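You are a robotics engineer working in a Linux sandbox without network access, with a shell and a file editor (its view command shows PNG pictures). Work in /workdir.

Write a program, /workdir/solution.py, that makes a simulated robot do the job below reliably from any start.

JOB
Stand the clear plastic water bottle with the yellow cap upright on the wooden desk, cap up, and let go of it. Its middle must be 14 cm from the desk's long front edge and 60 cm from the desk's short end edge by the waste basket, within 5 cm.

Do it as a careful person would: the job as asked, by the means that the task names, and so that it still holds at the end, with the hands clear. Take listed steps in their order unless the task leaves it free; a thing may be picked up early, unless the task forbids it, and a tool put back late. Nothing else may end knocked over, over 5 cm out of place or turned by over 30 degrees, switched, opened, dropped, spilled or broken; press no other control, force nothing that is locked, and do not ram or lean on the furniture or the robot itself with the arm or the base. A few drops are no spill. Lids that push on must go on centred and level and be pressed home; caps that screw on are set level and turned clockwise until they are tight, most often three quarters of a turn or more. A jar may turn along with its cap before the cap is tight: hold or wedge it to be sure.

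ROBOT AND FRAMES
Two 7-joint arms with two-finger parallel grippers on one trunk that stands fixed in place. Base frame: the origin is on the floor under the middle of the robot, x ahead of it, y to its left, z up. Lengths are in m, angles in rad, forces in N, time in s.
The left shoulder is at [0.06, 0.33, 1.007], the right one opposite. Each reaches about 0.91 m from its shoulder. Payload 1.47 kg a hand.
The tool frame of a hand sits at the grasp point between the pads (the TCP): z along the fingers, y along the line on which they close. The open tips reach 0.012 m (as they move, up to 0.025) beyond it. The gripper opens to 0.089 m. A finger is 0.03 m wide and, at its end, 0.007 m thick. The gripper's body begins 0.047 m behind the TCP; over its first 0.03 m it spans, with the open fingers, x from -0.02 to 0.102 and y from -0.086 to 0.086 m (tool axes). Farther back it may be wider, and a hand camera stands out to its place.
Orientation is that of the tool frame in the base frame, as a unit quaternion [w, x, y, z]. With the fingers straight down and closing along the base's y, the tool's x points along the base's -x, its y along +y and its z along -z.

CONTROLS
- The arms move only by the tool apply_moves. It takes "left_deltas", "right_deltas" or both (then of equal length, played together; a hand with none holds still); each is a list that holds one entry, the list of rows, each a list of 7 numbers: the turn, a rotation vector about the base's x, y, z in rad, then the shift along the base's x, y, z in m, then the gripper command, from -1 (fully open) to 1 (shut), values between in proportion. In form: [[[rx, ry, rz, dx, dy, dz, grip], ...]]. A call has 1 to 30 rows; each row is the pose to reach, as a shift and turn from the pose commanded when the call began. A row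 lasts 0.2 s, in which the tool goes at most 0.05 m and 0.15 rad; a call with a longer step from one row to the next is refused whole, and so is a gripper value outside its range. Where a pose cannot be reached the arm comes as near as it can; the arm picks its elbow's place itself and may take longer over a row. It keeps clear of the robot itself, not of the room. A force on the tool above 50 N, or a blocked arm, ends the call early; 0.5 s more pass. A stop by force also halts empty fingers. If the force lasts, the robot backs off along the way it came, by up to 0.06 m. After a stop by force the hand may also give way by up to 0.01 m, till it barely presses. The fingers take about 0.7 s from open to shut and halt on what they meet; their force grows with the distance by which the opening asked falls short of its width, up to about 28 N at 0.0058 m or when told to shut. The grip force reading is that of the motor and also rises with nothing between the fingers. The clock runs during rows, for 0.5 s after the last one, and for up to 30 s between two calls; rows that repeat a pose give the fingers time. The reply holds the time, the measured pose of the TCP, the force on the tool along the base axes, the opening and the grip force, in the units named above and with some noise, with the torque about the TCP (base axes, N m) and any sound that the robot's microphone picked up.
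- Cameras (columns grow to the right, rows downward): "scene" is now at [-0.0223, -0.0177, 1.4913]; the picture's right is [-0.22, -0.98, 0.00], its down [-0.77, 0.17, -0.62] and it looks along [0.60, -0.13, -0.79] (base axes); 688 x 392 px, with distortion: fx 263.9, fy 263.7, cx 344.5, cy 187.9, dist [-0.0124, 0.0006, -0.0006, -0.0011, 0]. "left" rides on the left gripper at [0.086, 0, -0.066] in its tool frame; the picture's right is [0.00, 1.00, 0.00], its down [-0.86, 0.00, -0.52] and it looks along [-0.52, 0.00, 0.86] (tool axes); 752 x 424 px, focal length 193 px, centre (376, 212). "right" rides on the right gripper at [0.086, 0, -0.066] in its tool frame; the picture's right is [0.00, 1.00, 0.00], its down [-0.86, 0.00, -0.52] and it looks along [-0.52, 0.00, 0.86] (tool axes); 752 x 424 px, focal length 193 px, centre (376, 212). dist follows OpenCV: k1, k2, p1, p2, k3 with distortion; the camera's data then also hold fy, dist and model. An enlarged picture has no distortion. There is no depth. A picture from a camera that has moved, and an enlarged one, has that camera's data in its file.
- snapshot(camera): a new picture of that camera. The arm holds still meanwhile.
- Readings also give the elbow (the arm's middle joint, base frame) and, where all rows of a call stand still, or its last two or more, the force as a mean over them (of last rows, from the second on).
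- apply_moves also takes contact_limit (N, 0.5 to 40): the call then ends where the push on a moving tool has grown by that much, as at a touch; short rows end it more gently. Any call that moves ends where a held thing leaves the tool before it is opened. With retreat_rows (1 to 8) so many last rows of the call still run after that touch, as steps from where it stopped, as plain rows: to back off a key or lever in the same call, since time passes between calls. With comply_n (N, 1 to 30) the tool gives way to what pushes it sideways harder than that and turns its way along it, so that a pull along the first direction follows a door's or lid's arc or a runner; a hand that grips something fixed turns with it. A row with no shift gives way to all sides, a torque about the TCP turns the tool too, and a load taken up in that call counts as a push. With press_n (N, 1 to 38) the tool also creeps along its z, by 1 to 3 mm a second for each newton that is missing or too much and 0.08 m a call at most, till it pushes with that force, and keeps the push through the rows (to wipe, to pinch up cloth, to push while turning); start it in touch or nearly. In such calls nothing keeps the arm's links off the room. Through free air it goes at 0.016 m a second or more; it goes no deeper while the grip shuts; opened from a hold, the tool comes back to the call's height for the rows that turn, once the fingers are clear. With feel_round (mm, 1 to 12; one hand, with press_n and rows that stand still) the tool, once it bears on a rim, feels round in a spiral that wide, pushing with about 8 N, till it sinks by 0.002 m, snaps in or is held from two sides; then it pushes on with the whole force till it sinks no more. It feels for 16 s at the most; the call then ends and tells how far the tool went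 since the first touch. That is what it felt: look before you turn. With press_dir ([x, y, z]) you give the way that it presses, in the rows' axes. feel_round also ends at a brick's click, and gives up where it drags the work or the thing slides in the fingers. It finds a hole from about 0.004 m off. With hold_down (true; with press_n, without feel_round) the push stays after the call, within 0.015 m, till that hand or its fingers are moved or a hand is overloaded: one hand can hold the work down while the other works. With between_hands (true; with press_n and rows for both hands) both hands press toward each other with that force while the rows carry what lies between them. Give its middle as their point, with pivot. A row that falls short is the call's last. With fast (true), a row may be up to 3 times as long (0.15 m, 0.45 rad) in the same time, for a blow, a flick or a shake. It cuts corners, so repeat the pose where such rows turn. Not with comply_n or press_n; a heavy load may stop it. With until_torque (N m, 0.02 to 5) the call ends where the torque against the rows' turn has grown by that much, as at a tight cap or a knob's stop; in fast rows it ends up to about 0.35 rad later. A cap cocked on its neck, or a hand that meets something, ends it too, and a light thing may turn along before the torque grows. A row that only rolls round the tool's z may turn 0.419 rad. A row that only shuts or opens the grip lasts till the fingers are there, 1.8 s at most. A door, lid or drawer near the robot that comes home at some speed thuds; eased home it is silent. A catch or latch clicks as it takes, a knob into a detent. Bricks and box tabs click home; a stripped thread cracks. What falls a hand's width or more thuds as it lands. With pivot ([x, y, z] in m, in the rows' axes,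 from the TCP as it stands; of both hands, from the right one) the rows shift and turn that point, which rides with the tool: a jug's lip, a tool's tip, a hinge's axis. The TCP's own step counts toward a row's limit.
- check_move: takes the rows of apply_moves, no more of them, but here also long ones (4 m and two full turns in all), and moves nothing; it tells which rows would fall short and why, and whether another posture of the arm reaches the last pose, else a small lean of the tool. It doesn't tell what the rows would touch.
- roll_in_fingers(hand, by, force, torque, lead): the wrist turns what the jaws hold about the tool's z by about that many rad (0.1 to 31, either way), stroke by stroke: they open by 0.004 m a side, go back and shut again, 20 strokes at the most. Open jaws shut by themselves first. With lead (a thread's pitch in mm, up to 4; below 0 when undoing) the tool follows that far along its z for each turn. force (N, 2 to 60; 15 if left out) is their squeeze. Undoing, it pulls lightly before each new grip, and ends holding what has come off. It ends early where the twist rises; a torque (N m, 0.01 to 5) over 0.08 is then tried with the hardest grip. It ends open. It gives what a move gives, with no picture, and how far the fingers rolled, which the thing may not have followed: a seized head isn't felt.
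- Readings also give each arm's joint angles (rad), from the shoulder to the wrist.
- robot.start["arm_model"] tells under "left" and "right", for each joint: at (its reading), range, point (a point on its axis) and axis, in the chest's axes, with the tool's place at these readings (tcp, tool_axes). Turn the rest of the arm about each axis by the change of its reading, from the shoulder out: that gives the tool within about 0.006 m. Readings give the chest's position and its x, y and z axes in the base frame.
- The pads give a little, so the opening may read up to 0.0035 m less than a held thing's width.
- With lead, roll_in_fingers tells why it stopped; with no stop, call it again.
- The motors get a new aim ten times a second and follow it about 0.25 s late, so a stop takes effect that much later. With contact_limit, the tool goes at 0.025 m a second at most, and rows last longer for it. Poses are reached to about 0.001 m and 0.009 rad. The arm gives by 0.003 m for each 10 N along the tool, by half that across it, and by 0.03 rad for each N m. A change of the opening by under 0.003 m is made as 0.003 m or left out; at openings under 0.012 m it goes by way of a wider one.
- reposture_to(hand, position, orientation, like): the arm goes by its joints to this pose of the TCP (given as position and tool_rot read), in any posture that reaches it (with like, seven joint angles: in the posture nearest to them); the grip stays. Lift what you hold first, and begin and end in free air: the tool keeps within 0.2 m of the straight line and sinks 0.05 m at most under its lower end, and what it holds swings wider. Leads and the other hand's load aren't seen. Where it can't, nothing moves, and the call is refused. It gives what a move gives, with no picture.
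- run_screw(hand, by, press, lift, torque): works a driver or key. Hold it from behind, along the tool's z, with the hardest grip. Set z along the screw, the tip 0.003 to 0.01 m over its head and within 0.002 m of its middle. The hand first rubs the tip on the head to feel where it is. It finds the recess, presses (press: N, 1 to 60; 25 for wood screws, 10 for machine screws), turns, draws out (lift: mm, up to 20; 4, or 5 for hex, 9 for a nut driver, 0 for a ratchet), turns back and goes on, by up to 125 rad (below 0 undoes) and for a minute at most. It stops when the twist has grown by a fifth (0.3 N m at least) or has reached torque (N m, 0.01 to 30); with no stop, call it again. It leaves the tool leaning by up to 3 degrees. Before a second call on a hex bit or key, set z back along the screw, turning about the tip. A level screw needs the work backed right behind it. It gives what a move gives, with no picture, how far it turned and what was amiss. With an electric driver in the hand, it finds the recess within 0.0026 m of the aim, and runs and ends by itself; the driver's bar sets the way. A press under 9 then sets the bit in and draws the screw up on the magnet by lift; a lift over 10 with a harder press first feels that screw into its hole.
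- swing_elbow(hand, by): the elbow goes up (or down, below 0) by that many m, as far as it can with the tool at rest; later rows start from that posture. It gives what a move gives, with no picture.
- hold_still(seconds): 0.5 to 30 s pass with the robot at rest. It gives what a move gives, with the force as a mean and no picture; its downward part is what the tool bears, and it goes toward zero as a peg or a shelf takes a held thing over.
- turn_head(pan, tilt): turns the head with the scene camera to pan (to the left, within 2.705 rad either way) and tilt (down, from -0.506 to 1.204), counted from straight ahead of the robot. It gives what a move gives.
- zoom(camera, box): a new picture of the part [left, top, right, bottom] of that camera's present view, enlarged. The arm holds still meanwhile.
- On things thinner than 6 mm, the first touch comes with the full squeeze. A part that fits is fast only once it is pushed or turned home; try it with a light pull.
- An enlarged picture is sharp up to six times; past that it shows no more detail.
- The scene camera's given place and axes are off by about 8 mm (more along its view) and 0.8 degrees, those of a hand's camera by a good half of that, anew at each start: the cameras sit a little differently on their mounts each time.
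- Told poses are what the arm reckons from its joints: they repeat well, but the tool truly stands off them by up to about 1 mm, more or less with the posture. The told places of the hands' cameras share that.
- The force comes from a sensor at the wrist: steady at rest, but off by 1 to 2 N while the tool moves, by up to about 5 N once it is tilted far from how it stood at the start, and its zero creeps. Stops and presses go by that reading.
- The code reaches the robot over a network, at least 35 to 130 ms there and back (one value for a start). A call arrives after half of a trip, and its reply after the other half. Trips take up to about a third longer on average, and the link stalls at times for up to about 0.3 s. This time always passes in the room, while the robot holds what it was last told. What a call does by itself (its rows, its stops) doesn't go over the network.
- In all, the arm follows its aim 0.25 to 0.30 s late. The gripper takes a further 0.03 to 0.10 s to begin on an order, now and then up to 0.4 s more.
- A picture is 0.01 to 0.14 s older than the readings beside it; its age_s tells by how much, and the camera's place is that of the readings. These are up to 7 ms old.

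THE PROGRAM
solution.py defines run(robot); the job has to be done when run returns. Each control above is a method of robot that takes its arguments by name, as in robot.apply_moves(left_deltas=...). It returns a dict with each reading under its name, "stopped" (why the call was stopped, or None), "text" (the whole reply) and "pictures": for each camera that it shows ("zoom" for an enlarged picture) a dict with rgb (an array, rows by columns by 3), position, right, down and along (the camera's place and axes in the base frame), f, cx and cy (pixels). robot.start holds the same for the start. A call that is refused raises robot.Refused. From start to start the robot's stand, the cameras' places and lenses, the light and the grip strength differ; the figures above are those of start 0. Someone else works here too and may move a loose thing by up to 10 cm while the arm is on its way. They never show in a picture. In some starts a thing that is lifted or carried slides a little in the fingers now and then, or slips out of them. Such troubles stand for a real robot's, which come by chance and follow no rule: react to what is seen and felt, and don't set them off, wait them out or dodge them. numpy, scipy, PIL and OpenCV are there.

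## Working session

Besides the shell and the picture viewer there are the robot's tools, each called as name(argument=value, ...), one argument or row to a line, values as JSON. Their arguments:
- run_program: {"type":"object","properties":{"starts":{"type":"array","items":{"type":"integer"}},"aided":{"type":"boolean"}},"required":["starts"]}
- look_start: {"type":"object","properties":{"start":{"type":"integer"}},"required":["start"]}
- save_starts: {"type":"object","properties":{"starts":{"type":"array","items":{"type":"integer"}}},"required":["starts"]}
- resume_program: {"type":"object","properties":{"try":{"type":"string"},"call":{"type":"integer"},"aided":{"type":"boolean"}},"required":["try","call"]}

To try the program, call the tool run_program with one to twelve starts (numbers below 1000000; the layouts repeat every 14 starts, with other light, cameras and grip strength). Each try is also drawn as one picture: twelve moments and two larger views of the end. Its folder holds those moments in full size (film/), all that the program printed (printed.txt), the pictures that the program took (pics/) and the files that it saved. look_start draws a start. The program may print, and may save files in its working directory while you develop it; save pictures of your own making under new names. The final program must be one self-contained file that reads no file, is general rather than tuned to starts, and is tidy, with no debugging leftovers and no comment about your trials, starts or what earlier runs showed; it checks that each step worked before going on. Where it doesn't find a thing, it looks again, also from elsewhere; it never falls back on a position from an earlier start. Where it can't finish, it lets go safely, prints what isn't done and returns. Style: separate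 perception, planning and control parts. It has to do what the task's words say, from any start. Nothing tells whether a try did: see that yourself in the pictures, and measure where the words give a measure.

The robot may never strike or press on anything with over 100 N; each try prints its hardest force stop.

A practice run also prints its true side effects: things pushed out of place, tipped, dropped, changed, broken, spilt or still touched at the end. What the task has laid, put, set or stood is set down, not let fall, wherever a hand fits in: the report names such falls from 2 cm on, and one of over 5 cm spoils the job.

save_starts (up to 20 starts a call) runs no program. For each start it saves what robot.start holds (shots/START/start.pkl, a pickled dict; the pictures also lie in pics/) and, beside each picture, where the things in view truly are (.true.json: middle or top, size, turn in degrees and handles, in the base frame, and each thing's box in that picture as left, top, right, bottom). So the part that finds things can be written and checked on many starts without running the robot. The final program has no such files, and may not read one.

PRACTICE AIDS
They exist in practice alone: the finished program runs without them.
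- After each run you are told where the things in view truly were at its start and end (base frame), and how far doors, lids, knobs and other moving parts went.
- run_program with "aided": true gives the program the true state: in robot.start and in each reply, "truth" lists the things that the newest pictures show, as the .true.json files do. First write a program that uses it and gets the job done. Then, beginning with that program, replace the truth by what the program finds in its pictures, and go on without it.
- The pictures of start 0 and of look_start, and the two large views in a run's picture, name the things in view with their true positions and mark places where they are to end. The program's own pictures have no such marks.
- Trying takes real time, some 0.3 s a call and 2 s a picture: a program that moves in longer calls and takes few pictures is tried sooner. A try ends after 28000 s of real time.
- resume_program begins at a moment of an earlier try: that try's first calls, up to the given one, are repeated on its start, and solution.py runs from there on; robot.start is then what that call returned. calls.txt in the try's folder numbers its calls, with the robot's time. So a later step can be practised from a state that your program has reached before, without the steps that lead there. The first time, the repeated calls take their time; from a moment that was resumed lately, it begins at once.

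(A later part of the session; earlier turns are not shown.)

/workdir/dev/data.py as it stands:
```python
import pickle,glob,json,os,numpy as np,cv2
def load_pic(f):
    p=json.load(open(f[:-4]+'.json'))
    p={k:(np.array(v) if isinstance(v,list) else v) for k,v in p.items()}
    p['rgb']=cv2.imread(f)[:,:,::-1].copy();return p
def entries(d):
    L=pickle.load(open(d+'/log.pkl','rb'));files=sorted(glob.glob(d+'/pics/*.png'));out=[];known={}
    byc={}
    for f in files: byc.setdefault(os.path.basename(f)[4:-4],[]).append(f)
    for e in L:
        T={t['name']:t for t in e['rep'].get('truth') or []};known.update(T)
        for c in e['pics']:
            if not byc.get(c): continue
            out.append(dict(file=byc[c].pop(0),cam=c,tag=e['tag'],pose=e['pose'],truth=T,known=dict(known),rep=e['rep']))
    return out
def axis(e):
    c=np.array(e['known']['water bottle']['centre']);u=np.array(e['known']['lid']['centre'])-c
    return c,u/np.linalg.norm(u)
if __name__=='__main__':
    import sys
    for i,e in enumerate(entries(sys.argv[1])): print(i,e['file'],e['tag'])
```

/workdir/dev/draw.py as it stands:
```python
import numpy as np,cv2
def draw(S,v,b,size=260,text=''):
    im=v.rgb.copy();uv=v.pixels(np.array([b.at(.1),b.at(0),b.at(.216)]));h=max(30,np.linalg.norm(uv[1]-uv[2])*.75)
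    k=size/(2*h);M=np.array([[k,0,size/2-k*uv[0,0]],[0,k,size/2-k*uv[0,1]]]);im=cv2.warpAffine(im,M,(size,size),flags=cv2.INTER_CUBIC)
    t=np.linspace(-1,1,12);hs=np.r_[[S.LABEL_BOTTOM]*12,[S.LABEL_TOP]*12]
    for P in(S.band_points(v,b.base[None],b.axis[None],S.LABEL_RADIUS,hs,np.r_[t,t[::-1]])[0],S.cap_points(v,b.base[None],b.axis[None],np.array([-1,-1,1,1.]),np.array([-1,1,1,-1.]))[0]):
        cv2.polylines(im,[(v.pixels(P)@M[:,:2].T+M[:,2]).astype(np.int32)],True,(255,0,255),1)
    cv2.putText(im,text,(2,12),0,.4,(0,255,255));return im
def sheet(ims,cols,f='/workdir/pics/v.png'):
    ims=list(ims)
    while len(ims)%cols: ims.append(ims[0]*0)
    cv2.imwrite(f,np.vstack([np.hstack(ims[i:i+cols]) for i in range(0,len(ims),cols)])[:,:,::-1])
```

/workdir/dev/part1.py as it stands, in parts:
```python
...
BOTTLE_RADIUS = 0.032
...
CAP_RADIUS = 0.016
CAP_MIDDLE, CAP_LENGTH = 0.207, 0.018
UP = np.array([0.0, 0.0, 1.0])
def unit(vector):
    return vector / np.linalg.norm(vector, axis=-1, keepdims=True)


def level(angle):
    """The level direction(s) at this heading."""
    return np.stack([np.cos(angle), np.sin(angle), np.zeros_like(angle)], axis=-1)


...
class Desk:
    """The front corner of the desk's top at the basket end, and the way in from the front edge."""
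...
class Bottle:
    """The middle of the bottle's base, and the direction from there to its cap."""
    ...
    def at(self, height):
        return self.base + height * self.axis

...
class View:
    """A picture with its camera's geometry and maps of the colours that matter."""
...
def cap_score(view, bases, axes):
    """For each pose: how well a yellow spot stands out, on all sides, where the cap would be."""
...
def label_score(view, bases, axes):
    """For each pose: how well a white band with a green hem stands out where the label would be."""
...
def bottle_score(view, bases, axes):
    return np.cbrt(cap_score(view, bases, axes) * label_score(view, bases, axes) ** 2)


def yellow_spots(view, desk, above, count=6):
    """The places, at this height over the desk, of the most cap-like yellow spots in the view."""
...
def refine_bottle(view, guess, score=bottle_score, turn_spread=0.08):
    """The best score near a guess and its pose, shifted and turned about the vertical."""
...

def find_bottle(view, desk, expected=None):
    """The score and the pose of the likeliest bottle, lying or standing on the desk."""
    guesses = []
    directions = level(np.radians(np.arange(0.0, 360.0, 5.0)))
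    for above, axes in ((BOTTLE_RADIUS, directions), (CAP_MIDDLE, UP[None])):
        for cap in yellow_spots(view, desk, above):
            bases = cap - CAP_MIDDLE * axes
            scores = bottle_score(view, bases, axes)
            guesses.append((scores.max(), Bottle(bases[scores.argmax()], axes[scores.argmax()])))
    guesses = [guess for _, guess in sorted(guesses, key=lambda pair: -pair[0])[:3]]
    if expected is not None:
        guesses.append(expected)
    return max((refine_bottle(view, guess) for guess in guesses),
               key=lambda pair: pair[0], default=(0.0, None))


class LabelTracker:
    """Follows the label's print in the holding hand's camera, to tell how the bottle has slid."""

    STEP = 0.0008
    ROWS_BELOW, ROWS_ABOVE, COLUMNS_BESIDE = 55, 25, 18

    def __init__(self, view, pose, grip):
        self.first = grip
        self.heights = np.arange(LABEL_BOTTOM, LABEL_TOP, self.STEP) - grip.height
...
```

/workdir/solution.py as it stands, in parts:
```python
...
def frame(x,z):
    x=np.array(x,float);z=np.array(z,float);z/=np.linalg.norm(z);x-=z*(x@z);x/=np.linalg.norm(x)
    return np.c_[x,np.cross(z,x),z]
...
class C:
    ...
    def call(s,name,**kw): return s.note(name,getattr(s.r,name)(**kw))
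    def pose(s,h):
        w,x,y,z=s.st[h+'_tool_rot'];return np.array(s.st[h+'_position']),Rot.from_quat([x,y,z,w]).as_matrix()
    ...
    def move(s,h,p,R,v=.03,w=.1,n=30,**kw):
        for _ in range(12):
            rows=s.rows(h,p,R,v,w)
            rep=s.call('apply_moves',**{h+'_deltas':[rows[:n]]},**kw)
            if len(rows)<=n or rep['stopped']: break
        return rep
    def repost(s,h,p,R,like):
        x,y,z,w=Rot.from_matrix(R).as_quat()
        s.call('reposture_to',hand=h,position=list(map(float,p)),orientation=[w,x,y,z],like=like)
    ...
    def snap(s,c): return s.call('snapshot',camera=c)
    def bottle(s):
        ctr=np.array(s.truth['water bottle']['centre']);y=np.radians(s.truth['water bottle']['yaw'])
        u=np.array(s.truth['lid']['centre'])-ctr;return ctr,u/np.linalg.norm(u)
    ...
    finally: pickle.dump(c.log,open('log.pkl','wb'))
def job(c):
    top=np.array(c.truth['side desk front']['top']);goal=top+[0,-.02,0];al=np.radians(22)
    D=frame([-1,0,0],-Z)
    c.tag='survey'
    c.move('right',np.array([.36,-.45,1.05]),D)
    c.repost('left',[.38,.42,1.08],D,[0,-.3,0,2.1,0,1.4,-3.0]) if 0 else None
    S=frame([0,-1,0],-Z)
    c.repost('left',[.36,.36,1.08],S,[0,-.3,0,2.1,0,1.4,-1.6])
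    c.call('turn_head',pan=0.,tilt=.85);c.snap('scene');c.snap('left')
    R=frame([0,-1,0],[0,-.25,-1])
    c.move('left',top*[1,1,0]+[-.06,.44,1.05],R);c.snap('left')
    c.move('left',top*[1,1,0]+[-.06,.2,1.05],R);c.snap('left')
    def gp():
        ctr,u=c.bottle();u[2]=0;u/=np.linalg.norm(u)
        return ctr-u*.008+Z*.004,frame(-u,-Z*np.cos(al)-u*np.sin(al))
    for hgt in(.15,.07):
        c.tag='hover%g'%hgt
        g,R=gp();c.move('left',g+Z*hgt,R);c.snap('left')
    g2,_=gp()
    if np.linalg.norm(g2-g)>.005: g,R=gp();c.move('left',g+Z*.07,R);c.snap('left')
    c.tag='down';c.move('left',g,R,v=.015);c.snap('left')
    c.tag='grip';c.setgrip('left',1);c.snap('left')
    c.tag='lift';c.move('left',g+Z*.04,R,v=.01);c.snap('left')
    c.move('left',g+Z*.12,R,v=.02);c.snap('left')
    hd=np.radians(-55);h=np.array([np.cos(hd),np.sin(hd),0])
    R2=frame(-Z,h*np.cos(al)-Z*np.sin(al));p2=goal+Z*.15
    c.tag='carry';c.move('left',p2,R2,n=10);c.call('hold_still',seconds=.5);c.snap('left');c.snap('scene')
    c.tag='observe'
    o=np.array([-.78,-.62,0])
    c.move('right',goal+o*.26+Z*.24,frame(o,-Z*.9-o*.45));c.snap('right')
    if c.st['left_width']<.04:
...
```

View /workdir/pics/v.png

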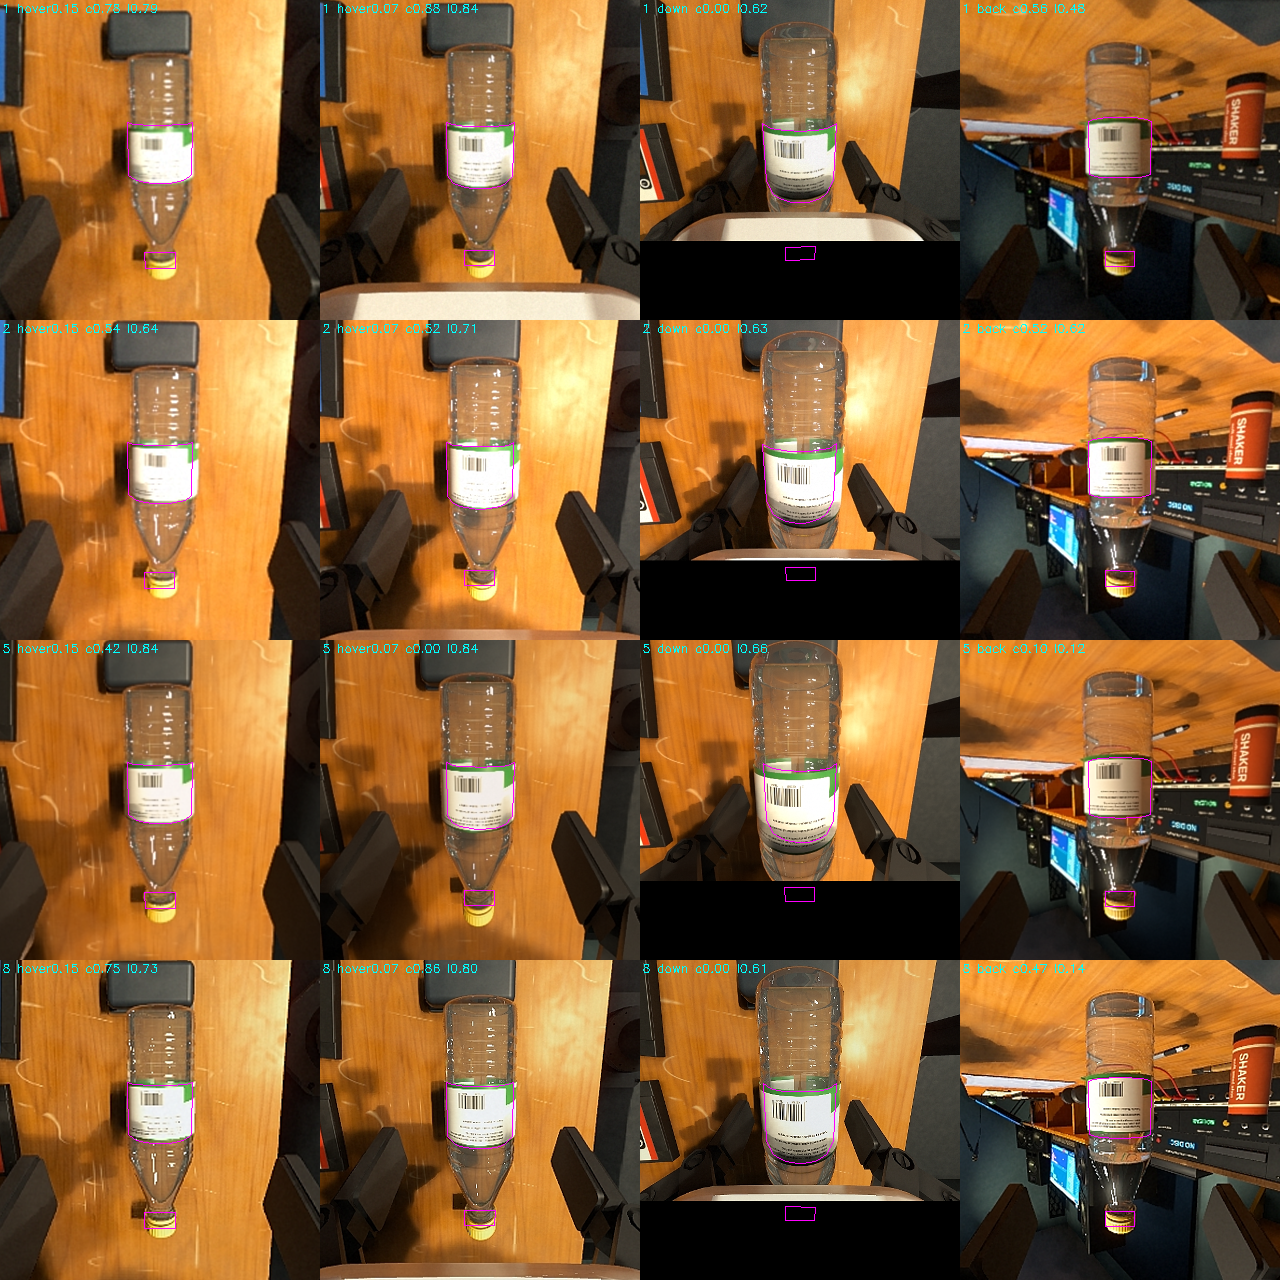

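```bash
cd /workdir/dev; python - <<'E'
s=open('part1.py').read()
old=s[s.index('def find_bottle'):s.index('class LabelTracker')]
new='''def find_bottle(view, desk, expected=None):
    """The score and the pose of the likeliest bottle, lying or standing on the desk."""
    guesses = []
    directions = level(np.radians(np.arange(0.0, 360.0, 5.0)))
    for above, axes in ((BOTTLE_RADIUS, directions), (CAP_MIDDLE, UP[None])):
        for cap in yellow_spots(view, desk, above):
            # Seen from the bottle's base, the cap shows only the near side of its rim.
            toward = view.place - cap
            from_below = (axes @ toward < 0)[:, None]
            outward = unit(toward - (axes @ toward)[:, None] * axes)
            nearer = from_below * 0.7 * CAP_RADIUS
            bases = cap - nearer * (outward - outward[:, 2:] / toward[2] * toward) - CAP_MIDDLE * axes
            scores = label_score(view, bases, axes)
            guesses.append((scores.max(), Bottle(bases[scores.argmax()], axes[scores.argmax()])))
    guesses = [guess for _, guess in sorted(guesses, key=lambda pair: -pair[0])[:3]]
    if expected is not None:
        guesses.append(expected)
    return max((refine_bottle(view, guess) for guess in guesses),
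               key=lambda pair: pair[0], default=(0.0, None))


'''
s=s.replace(old,new)
s=s.replace("return np.cbrt(cap_score(view, bases, axes) * label_score(view, bases, axes) ** 2)","return np.cbrt((cap_score(view, bases, axes) + 0.01) * label_score(view, bases, axes) ** 2)")
open('part1.py','w').write(s)
E
time python t2.py
```

```text
0.6007480621337891
('', 'scene', 0) 1:0.76[-9,-11,-3]1 2:0.52[-44,-19,4]2 3:0.71[7,-1,-8]1 4:0.72[6,9,9]0 5:0.70[9,12,3]2 6:0.77[-10,-7,5]0 7:0.74[10,-1,4]2 8:0.49[-14,4,19]7 9:0.72[16,8,0]1 10:0.76[7,1,21]2 11:0.70[5,-16,-5]0 12:0.73[1,2,2]2
('', 'right', 0) 1:0.74[11,2,-6]1 2:0.68[2,-4,4]0 3:0.75[5,0,-5]0 4:0.55[-3,1,-11]2 5:0.74[5,5,-6]1 6:0.75[-4,1,10]0 7:0.78[7,10,2]0 8:0.67[-3,-5,14]0 9:0.71[3,9,-1]0 10:0.71[-3,-1,6]0 11:0.67[0,4,-1]0 12:0.72[-4,-14,6]0
('', 'left', 0) 1:0.78[5,1,2]1 2:0.67[-7,0,9]0 3:0.81[0,0,11]0 4:0.84[-5,0,4]2 5:0.77[-4,-2,10]0 6:0.90[-3,-6,-1]0 7:0.77[1,7,-4]0 8:0.73[-4,1,7]0 9:0.75[-2,1,1]0 10:0.61[0,-5,10]1 11:0.57[19,-15,-11]0 12:0.51[-1,3,-11]0
('survey', 'scene', 0) 1:0.76[-11,-11,-2]1 2:0.71[-39,-19,-4]0 3:0.75[8,-3,-6]1 4:0.73[0,8,13]1 5:0.72[10,12,6]2 6:0.79[-12,-6,8]0 7:0.75[7,0,5]2 8:0.75[-12,-1,11]2 9:0.74[18,7,-2]1 10:0.75[12,1,17]2 11:0.72[0,-15,-3]1 12:0.74[-5,1,3]1
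('survey', 'left', 0) 1:-(0.26) 2:-(0.23) 3:-(0.24) 4:-(0.24) 5:-(0.27) 6:-(0.27) 7:-(0.27) 8:-(0.25) 9:-(0.26) 10:-(0.25) 11:-(0.26) 12:-(0.24)
('survey', 'left', 1) 1:0.82[0,3,-4]0 2:0.70[-6,-3,8]0 3:0.87[1,0,7]0 4:0.87[2,-7,5]0 5:0.87[1,-5,7]0 6:0.87[3,-4,-1]0 7:0.87[-10,-2,-4]0 8:0.81[-1,-5,4]0 9:0.85[-3,-3,-3]0 10:0.76[4,3,4]0 11:0.82[1,0,-9]0 12:0.86[-1,0,-8]0
('survey', 'left', 2) 1:0.79[-2,2,0]0 2:0.67[-6,-10,14]0 3:0.82[0,1,7]0 4:0.85[-1,-8,4]0 5:0.81[-1,-4,7]0 6:0.81[2,-6,-2]0 7:0.79[-9,-2,-5]0 8:0.81[-2,-6,6]0 9:0.78[-3,-4,-4]0 10:0.73[3,-2,8]0 11:0.78[-1,-2,-8]0 12:0.81[-2,-6,-3]1
('hover0.15', 'left', 0) 1:0.85[-3,1,-1]0 2:0.76[-6,-3,5]1 3:0.89[-1,1,8]0 4:0.88[-2,-6,4]0 5:0.88[-1,-3,9]0 6:0.87[1,-4,-4]0 7:0.86[-9,-2,-6]0 8:0.85[-2,-4,5]0 9:0.85[-3,-2,-5]0 10:0.83[3,3,1]0 11:0.85[-1,-2,-10]0 12:0.87[0,-2,-10]0
('hover0.07', 'left', 0) 1:0.91[-1,-1,0]0 2:0.77[-4,-4,5]1 3:0.91[-1,1,8]0 4:0.87[-1,-5,2]0 5:0.91[1,-4,10]0 6:0.91[1,-4,-4]0 7:0.90[-8,-1,-5]1 8:0.89[-1,-4,5]0 9:0.92[-2,-4,-3]0 10:0.87[3,4,1]0 11:0.78[-1,-2,-13]0 12:0.79[1,-2,-13]0
('down', 'left', 0) 1:0.77[-1,-7,-4]0 2:0.77[-3,-8,6]0 3:0.78[0,-5,8]0 4:0.74[-2,-7,-1]0 5:0.79[2,-9,9]0 6:0.79[1,-8,-5]0 7:0.80[-8,-7,-6]0 8:0.76[-2,-6,-1]0 9:0.78[-1,-8,-4]0 10:0.78[4,-5,4]0 11:0.78[0,-8,-12]0 12:0.80[2,-7,-9]0
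('back', 'left', 0) 1:0.60[-3,-3,1]0 2:0.65[-3,1,1]0 3:0.57[-5,5,3]0 4:-(0.27) 5:0.54[-9,6,-1]0 6:0.59[-4,-8,-2]0 7:0.58[7,-2,-1]0 8:0.58[-3,1,-4]0 9:0.59[0,-5,-1]0 10:0.62[-5,-2,6]0 12:0.62[1,-14,0]0
('back', 'scene', 0) 1:0.71[-16,-13,0]0 2:0.69[-39,-5,-6]0 3:0.58[11,-5,-13]0 4:0.72[0,9,10]0 5:0.71[10,3,2]0 6:0.75[-18,-3,6]0 7:0.69[6,-10,6]0 8:0.72[-13,1,13]0 9:0.69[22,4,-9]0 10:0.72[10,-3,16]0 12:0.71[-9,7,6]0
('back', 'right', 0) 1:0.73[10,6,-4]0 2:0.72[0,-1,4]0 3:0.75[4,5,-4]0 4:0.76[6,1,-4]1 5:0.76[-1,5,-5]0 6:0.74[-7,-2,4]0 7:0.74[-3,-6,7]0 8:-(0.30) 9:0.74[-2,7,2]0 10:0.75[-2,6,0]0 12:-(0.31)
('lost', 'left', 0) 11:0.74[1,0,-10]0
('lost', 'scene', 0) 11:0.66[0,-15,-2]1
('lost', 'right', 0) 11:-(0.31)
real	1m38.915s
user	1m38.986s
sys	0m0.320s
```

```bash
cd /workdir/dev; cat > t4.py <<'E'
from data import *
import part1 as S
from part1 import *
from draw import *
np.set_printoptions(precision=3,suppress=True,linewidth=200)
ims=[]
for s,tag,cam in ((8,'back','right'),(12,'back','right'),(11,'lost','right'),(4,'back','left')):
    E=entries(f'../runs/003_start{s}');top=np.array(E[0]['known']['side desk front']['top']);corner=top+[-.14,.58,0]
    desk=Desk(corner+[0,0,.01],np.array([1.,0,0]))
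    for e in E:
        if e['tag']==tag and e['cam']==cam:
            c,u=axis(e);T=Bottle(c-.1065*u,u);v=View(load_pic(e['file']))
            ims.append(draw(S,v,T,text='%s %s c%.2f l%.2f'%(s,e['tag'],cap_score(v,T.base[None],T.axis[None])[0],label_score(v,T.base[None],T.axis[None])[0]),size=320))
            print(s,T.at(.207),v.place,refine_bottle(v,T)[0]);print(yellow_spots(v,desk,.207 if T.stands else .032))
sheet(ims,4)
E
python t4.py
```

```text
8 [ 0.693 -0.105  0.956] [ 0.403 -0.328  1.01 ] 0.7476766459478222
[[ 0.624 -0.158  0.967]
 [ 0.744 -0.068  0.967]
 [ 0.51  -0.206  0.967]
 [ 0.552 -0.344  0.967]
 [ 0.552 -0.35   0.967]
 [ 0.552 -0.347  0.967]]
12 [ 0.7   -0.163  0.956] [ 0.403 -0.377  1.011] 0.7368350218050548
[[ 0.612 -0.226  0.967]
 [ 0.663 -0.19   0.967]
 [ 0.507 -0.259  0.967]
 [ 0.546 -0.391  0.967]
 [ 0.546 -0.4    0.967]
 [ 0.546 -0.394  0.967]]
11 [0.681 0.256 0.78 ] [ 0.402 -0.329  1.01 ] 0.3872311532411497
[[ 1.116 -0.452  0.792]
 [ 1.113 -0.404  0.792]
 [ 0.777 -0.485  0.792]
 [ 1.035 -0.398  0.792]
 [ 1.035 -0.446  0.792]
 [ 0.828 -0.521  0.792]]
4 [ 0.548 -0.02   0.782] [0.572 0.019 0.85 ] 0.18011138289264728
[[ 1.149 -0.628  0.792]
 [ 0.741 -0.304  0.792]
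 [ 1.149 -0.568  0.792]
 [ 1.149 -0.742  0.792]
 [ 0.657 -0.22   0.792]
 [ 0.99  -0.514  0.792]]
```

```bash
cd /workdir/dev; cat an.py; for s in 4 12 6 11; do echo == $s; python an.py ../runs/003_start$s 2>&1 | cut -c1-190 | tail -n +8 | head -24; done; ls ../runs ../runs/003_start4
```

```text
import pickle,sys,numpy as np
np.set_printoptions(precision=3,suppress=True,linewidth=200)
def rel(e):
    T={t['name']:t for t in e['rep'].get('truth') or []}
    if 'water bottle' not in T: return None
    c=np.array(T['water bottle']['centre']);p,R=e['pose']['left']
    a=None
    if 'lid' in T:
        u=np.array(T['lid']['centre'])-c;u=R.T@u/np.linalg.norm(u);a=np.degrees(np.arctan2(-u[2],-u[0]))
    return c,R.T@(c-p),a,T['water bottle']
for d in sys.argv[2:]:
    L=pickle.load(open(d+'/log.pkl','rb'));print('==',d);last=None
    for i,e in enumerate(L):
        r=rel(e);rep=e['rep']
        if r is None: continue
        held=e['tag'] in('grip','lift','carry','observe','set')
        key=np.r_[r[1],(r[2] or 22)/1000] if held else np.r_[r[0],0]
        ch=last is None or np.abs(key-last).max()>.0035
        if sys.argv[1]=='v' and e['name']!='snapshot' or (sys.argv[1]!='v' and held and (ch or rep['stopped'] and e['tag']!='set')) or (not held and ch and e['tag'] not in('open','')):
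            print(i,e['tag'],rep.get('time_s'),'c',r[0],'rel',r[1],None if r[2] is None else round(r[2]),r[3]['yaw'],r[3]['tilt'],'p',e['pose']['left'][0],'F',rep.get('left_force'),'w',rep.get('left_width'),rep.get('left_grip_force'),(rep['stopped'] or '')[:150])
            last=key
        if last is None: last=key
== 4
== 12
== 6
== 11
../runs:
002_start0
003_start1
003_start10
003_start11
003_start12
003_start2
003_start3
003_start4
003_start5
003_start6
003_start7
003_start8
003_start9

../runs/003_start4:
calls.txt
film
film.png
log.pkl
pics
printed.txt
solution.py
```

```bash
cd /workdir/dev; python an.py v ../runs/003_start4 ../runs/003_start12 ../runs/003_start11 2>&1 | grep -v "survey\|hover" | cut -c1-215; cat ../runs/003_start4/printed.txt | tail -20;  cat ../runs/003_start11/printed.txt | tail
```

```text
== ../runs/003_start4
0  0.0 c [0.681 0.106 0.782] rel [-0.213 -0.096  0.21 ] 135 -180.0 90 p [0.467 0.202 0.991] F [0.0, 0.0, 0.0] w 0.0888 0.2 
14 down 16.3 c [0.681 0.106 0.782] rel [-0.009  0.     0.001] 22 -180.0 90 p [0.681 0.098 0.786] F [0.6, 0.5, 0.5] w 0.0888 0.0 
16 grip 17.9 c [0.681 0.106 0.781] rel [-0.009  0.     0.003] 22 179.0 90 p [0.681 0.099 0.787] F [-0.6, 2.7, 2.9] w 0.0588 27.9 
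18 lift 19.4 c [0.68  0.105 0.82 ] rel [-0.009  0.001  0.002] 21 179.0 90 p [0.68  0.098 0.825] F [-0.1, 0.2, -4.0] w 0.0588 28.1 
20 lift 21.1 c [0.681 0.105 0.896] rel [-0.011  0.     0.006] 19 168.0 93 p [0.681 0.098 0.906] F [0.1, 0.2, -4.2] w 0.0588 28.2 
22 carry 23.8 c [0.693 0.013 0.896] rel [-0.008  0.001  0.009] 26 171.0 64 p [0.684 0.009 0.904] F [0.4, 0.0, -3.6] w 0.0588 28.1 
23 carry 26.4 c [ 0.697 -0.084  0.896] rel [-0.002  0.001  0.012] 42 148.0 26 p [ 0.688 -0.079  0.902] F [0.0, 0.3, -3.3] w 0.0588 27.9 
24 carry 28.8 c [ 0.697 -0.158  0.897] rel [-0.002  0.001  0.011] 42 110.0 20 p [ 0.69  -0.15   0.899] F [0.1, 0.9, -2.7] w 0.0588 27.9 
25 carry 29.8 c [ 0.697 -0.158  0.897] rel [-0.002  0.001  0.011] 42 110.0 20 p [ 0.69  -0.15   0.899] F [0.0, 0.5, -2.8] w 0.0588 27.7 
28 observe 32.4 c [ 0.697 -0.158  0.897] rel [-0.002  0.001  0.011] 42 110.0 20 p [ 0.69  -0.15   0.899] F [0.3, 0.7, -3.0] w 0.0588 27.9 
30 set 35.5 c [ 0.698 -0.158  0.858] rel [-0.002  0.001  0.011] 42 110.0 20 p [ 0.691 -0.15   0.861] F [0.5, 0.4, -1.9] w 0.0588 28.2 stopped in row 13 (left hand): the force on the tool changed by as much as was as
31 set 36.6 c [ 0.697 -0.158  0.858] rel [-0.001  0.001  0.011] 42 110.0 20 p [ 0.69  -0.149  0.861] F [0.0, 0.8, -1.8] w 0.0588 28.1 
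34 open 38.1 c [ 0.695 -0.151  0.857] rel [0.002 0.003 0.005] 45 110.0 23 p [ 0.69  -0.15   0.861] F [-0.1, 1.0, 1.6] w 0.0888 0.0 
35 back 39.9 c [ 0.612 -0.098  0.781] rel [ 0.107 -0.033  0.07 ] 112 37.0 90 p [ 0.626 -0.059  0.906] F [0.1, 0.2, 1.4] w 0.0888 0.2 
36 back None c [ 0.608 -0.101  0.782] rel [ 0.106 -0.038  0.069] 112 37.0 90 p [ 0.626 -0.059  0.906] F None w None None 
37 back None c [ 0.604 -0.104  0.782] rel [ 0.106 -0.043  0.07 ] 112 37.0 90 p [ 0.626 -0.059  0.906] F None w None None 
38 back None c [ 0.599 -0.108  0.781] rel [ 0.107 -0.05   0.07 ] 112 37.0 90 p [ 0.626 -0.059  0.906] F None w None None 
== ../runs/003_start12
0  0.0 c [0.681 0.106 0.782] rel [-0.232 -0.563  0.238] None -180.0 90 p [0.449 0.669 1.02 ] F [0.0, 0.0, 0.0] w 0.0888 0.1 
14 down 19.1 c [0.681 0.106 0.782] rel [-0.009  0.     0.002] 22 -180.0 90 p [0.681 0.098 0.787] F [0.3, 0.1, 0.2] w 0.0888 0.0 
16 grip 21.3 c [0.681 0.106 0.781] rel [-0.01   0.     0.003] 22 179.0 90 p [0.681 0.098 0.787] F [0.4, 0.7, 0.1] w 0.0588 27.6 
18 lift 22.8 c [0.681 0.106 0.82 ] rel [-0.009 -0.     0.002] 22 178.0 91 p [0.681 0.099 0.826] F [0.0, 0.3, -4.6] w 0.0588 27.9 
20 lift 25.2 c [0.682 0.105 0.901] rel [-0.009 -0.     0.002] 21 178.0 91 p [0.682 0.097 0.907] F [0.2, 0.5, -4.5] w 0.0588 27.8 
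22 carry 28.7 c [0.692 0.016 0.902] rel [-0.01   0.     0.002] 21 165.0 68 p [0.684 0.01  0.903] F [0.1, 0.3, -4.0] w 0.0588 27.4 
23 carry 31.2 c [ 0.695 -0.081  0.903] rel [-0.007  0.     0.005] 26 141.0 30 p [ 0.687 -0.08   0.901] F [-0.2, 0.3, -3.9] w 0.0588 27.7 
24 carry 33.8 c [ 0.694 -0.155  0.904] rel [-0.006  0.     0.005] 26 110.0 4 p [ 0.69 -0.15  0.9 ] F [0.2, 0.6, -3.6] w 0.0588 27.5 
25 carry 34.9 c [ 0.694 -0.155  0.904] rel [-0.006  0.     0.005] 26 110.0 4 p [ 0.69 -0.15  0.9 ] F [0.0, 0.4, -3.6] w 0.0588 28.1 
28 observe 37.4 c [ 0.694 -0.155  0.904] rel [-0.006  0.     0.005] 26 110.0 4 p [ 0.69 -0.15  0.9 ] F [0.3, 0.7, -3.7] w 0.0588 28.1 
30 set 40.6 c [ 0.694 -0.155  0.858] rel [0.    0.    0.007] 27 110.0 6 p [ 0.69  -0.15   0.861] F [0.2, 0.0, -2.0] w 0.0588 27.3 stopped in row 12 (left hand): the force on the tool changed by as much as was asked;
31 set 41.7 c [ 0.694 -0.155  0.858] rel [0.    0.001 0.007] 27 110.0 6 p [ 0.69  -0.15   0.861] F [0.1, 0.4, -2.7] w 0.0588 27.6 
34 open 43.5 c [ 0.7   -0.163  0.856] rel [-0.002  0.001  0.017] 22 110.0 0 p [ 0.69  -0.15   0.861] F [-0.1, 0.5, 0.4] w 0.0888 0.2 
35 back 45.2 c [ 0.7   -0.163  0.856] rel [-0.002  0.     0.137] 22 110.0 0 p [ 0.626 -0.059  0.906] F [0.2, 0.6, 0.0] w 0.0888 0.0 
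== ../runs/003_start11
0  0.0 c [0.681 0.156 0.782] rel [-0.338 -0.46   0.232] None -180.0 90 p [0.342 0.615 1.013] F [0.0, 0.0, 0.0] w 0.0889 0.0 
14 down 20.1 c [0.681 0.156 0.782] rel [-0.009 -0.     0.   ] 22 -180.0 90 p [0.681 0.148 0.785] F [-0.2, 2.7, -1.1] w 0.0889 0.0 
16 grip 21.8 c [0.681 0.156 0.781] rel [-0.01   0.     0.002] 22 179.0 90 p [0.681 0.147 0.786] F [0.1, 0.5, 1.8] w 0.0593 25.4 
18 lift 23.7 c [0.683 0.156 0.781] rel [-0.025 -0.     0.043] 22 -180.0 90 p [0.682 0.149 0.831] F [0.0, 2.3, 4.5] w 0.0393 11.3 stopped in row 4 (left hand): the held thing left the tool; the commanded pose is now 
20 lift 24.6 c [0.687 0.156 0.782] rel [-0.028 -0.002  0.051] 22 -179.0 90 p [0.684 0.149 0.84 ] F [-0.3, 3.0, 2.7] w 0.0 19.8 stopped in row 2 (left hand): the force on the tool passed its limit at 50 N (the readin
22 carry 27.3 c [0.681 0.156 0.781] rel [-0.059  0.104  0.035] 24 179.0 90 p [0.686 0.06  0.86 ] F [0.0, 1.8, -0.8] w 0.0 20.9 
23 carry 29.9 c [0.681 0.156 0.781] rel [ 0.056  0.199 -0.042] 80 179.0 90 p [ 0.689 -0.029  0.882] F [0.9, 3.0, -0.6] w 0.0 21.1 
24 carry 32.2 c [0.681 0.156 0.781] rel [ 0.191  0.139 -0.155] 113 179.0 90 p [ 0.689 -0.1    0.9  ] F [0.9, 4.6, -0.3] w 0.0 21.7 
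25 carry 33.3 c [0.681 0.156 0.781] rel [ 0.191  0.14  -0.155] 113 179.0 90 p [ 0.689 -0.1    0.9  ] F [1.0, 4.6, -0.2] w 0.0 20.8 
28 observe 36.7 c [0.681 0.156 0.781] rel [ 0.191  0.14  -0.155] 113 179.0 90 p [ 0.689 -0.1    0.9  ] F [1.4, 4.8, -0.2] w 0.0 21.1 
30 lost 38.6 c [0.681 0.156 0.781] rel [ 0.191  0.14  -0.155] None 179.0 90 p [ 0.689 -0.1    0.9  ] F [1.5, 4.5, -0.3] w 0.0889 0.0 
31 lost 44.6 c [0.681 0.156 0.781] rel [-0.195 -0.052  0.229] None 179.0 90 p [0.63 0.02 1.05] F [0.1, 1.2, -0.5] w 0.0889 0.1 
```

```bash
cd /workdir; cp solution.py dev/explore.py; python - <<'E'
s=open('dev/explore.py').read()
s=s[:s.index('def job(c)')]+'''
def job(c):
    np.set_printoptions(precision=4,suppress=True,linewidth=200)
    top=np.array(c.truth['side desk front']['top'])
    c.repost('right',top*[1,1,0]+[-.08,-.37,1.05],frame([0,-1,0],[0,-.25,-1]),[-.3,.3,0,1.6,0,1.0,-1.6]);c.snap('right')
    print(c.st['right_joint angles'])
    for k,al in((1,30),(1,20),(1,35),(-1,5),(-1,-20)):
        a=np.radians(al);ctr,u=c.bottle();u[2]=0;u/=np.linalg.norm(u)
        R=frame(-u*k,-Z*np.cos(a)-u*np.sin(a));g=ctr-u*.013
        if al in(30,5): c.repost('left',g+Z*.25,R,[.3,.3,0,1.6,0,1.0,-1.6*k])
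        c.move('left',g-R[:,2]*.11,R);c.snap('left')
        if al==30:
            rows=[[*Rot.from_rotvec([0,0,t]).as_rotvec(),0,0,0,-1] for t in np.arange(1,12)*.35]
            print(c.call('check_move',left_deltas=[rows])['text'][:500])
            rows=[[*Rot.from_rotvec([0,0,-t]).as_rotvec(),0,0,0,-1] for t in np.arange(1,12)*.35]
            r=c.call('check_move',left_deltas=[rows]);print(r['text'][:500],[k for k in r])
        c.move('left',g+Z*.025,R,v=.02)
        rep=c.move('left',g-Z*.025,R,v=.003,contact_limit=4)
        p,_=c.pose('left');ctr2,u2=c.bottle()
        print(k,al,'offset',p[2]-.782,'bottle moved',ctr2-ctr,rep['left_force'],rep['left_moment'],rep['stopped'][:170])
        c.snap('left');c.snap('right')
        c.move('left',g+Z*.1,R)
'''
open('solution.py','w').write(s)
E
```

```text
(no output)
```

run_program(
  starts=[0],
  aided=true,
)

```text
start 0: the program ran to its end; ended at 54 s after 41 calls; force stops 0; side effects: none; picture: runs/004_start0/film.png
truly, at the start (base frame, m): water bottle middle [0.631, 0.106, 0.782], turned -180.0 degrees; side desk front top [0.64, -0.13, 0.75], turned -90.0 degrees; lid middle [0.631, 0.209, 0.782], turned -180.0 degrees; screen cleaning pad middle [0.64, -0.027, 0.764], turned 0.0 degrees; touch stylus middle [0.79, -0.251, 0.754], turned -85.0 degrees; percussion shaker middle [0.815, -0.115, 0.805], turned -90.0 degrees; cassette middle [0.805, -0.01, 0.755], turned -96.0 degrees
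truly, at the end (base frame, m): water bottle middle [0.632, 0.105, 0.781], turned 179.0 degrees; side desk front top [0.64, -0.13, 0.75], turned -90.0 degrees; lid middle [0.631, 0.209, 0.78], turned 179.0 degrees; screen cleaning pad middle [0.64, -0.027, 0.764], turned 0.0 degrees; cassette middle [0.82, 0.12, 0.755], turned -86.0 degrees; cassette middle [0.805, -0.01, 0.755], turned -96.0 degrees; mug middle [0.825, 0.27, 0.797], turned 50.0 degrees; percussion shaker middle [0.815, -0.115, 0.805], turned -90.0 degrees; rechargeable battery middle [0.9, 0.0, 0.761], turned 0.0 degrees; rechargeable battery middle [0.9, -0.032, 0.761], turned 0.0 degrees; battery tray middle [0.9, -0.03, 0.758], turned -90.0 degrees; rechargeable battery middle [0.9, -0.061, 0.761], turned 0.0 degrees; cassette lid middle [0.991, 0.12, 0.803], turned to -0.0 degrees (shut 0.0, open 100.0); touch stylus middle [0.79, -0.251, 0.754], turned -85.0 degrees; top grey drawer unit drawer middle [0.793, 0.15, 0.503], slid to 0.0 (shut 0.0, open 0.455); cassette recorder middle [1.025, 0.12, 0.778], turned -90.0 degrees
truly, parts that move: tape stop key slides from 0 (shut) to 4 (open) mm: -0 at the start, -0 to -0 on the way, -0 at the end; tape play key slides from 0 (shut) to 4 (open) mm: -0 at the start, -0 to -0 on the way, -0 at the end; tape rewind key slides from 0 (shut) to 4 (open) mm: -0 at the start, -0 to -0 on the way, -0 at the end; top grey drawer unit drawer slides from 0 (shut) to 455 (open) mm: 0 at the start, 0 to 0 on the way, 0 at the end; cassette lid turns from 0 (shut) to 100 (open) degrees: -0 at the start, -0 to -0 on the way, -0 at the end; second bay spring contact slides from 0 (shut) to 3 (open) mm: -0 at the start, -0 to -0 on the way, -0 at the end
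[-2.246, -1.025, 1.309, 1.644, 0.843, 1.564, 0.681]
left hand would fall short: row 9, 10, 11 (row 9: the arm is stretched; short by 0.002 m and 1.78 rad; another posture of the arm reaches the last pose)
left hand would fall short: row 4, 5, 6, 7, 8, 9 (row 4: the arm is stretched; short by 0.001 m and 0.087 rad; another posture of the arm reaches the last pose) ['stopped', 'text', 'left hand would fall short', 'truth', 'pictures']
1 30 offset -0.0013000000000000789 bottle moved [ 0.001 -0.001 -0.001] [0.3, 1.2, 1.0] [0.0, 0.0, 0.06] stopped in row 11 (left hand): the force on the tool changed by as much as was asked; the commanded pose now lies on the row's line, as far along as the tool got
1 20 offset -0.008000000000000007 bottle moved [0. 0. 0.] [-0.1, 0.5, 2.0] [0.01, 0.05, 0.05] stopped in row 15 (left hand): the force on the tool changed by as much as was asked; the commanded pose now lies on the row's line, as far along as the tool got
1 35 offset 0.0014999999999999458 bottle moved [0. 0. 0.] [-0.2, 0.8, 0.2] [-0.06, 0.02, 0.09] stopped in row 11 (left hand): the force on the tool changed by as much as was asked; the commanded pose now lies on the row's line, as far along as the tool got
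-1 5 offset -0.01419999999999999 bottle moved [-0.001  0.     0.   ] [0.8, -0.5, 1.0] [0.06, 0.03, 0.0] stopped in row 16 (left hand): the force on the tool changed by as much as was asked; the commanded pose now lies on the row's line, as far along as the tool got
-1 -20 offset -0.007500000000000062 bottle moved [-0.001  0.     0.   ] [1.0, -0.3, 0.6] [0.02, 0.05, 0.01] stopped in row 14 (left hand): the force on the tool changed by as much as was asked; the commanded pose now lies on the row's line, as far along as the tool got
```

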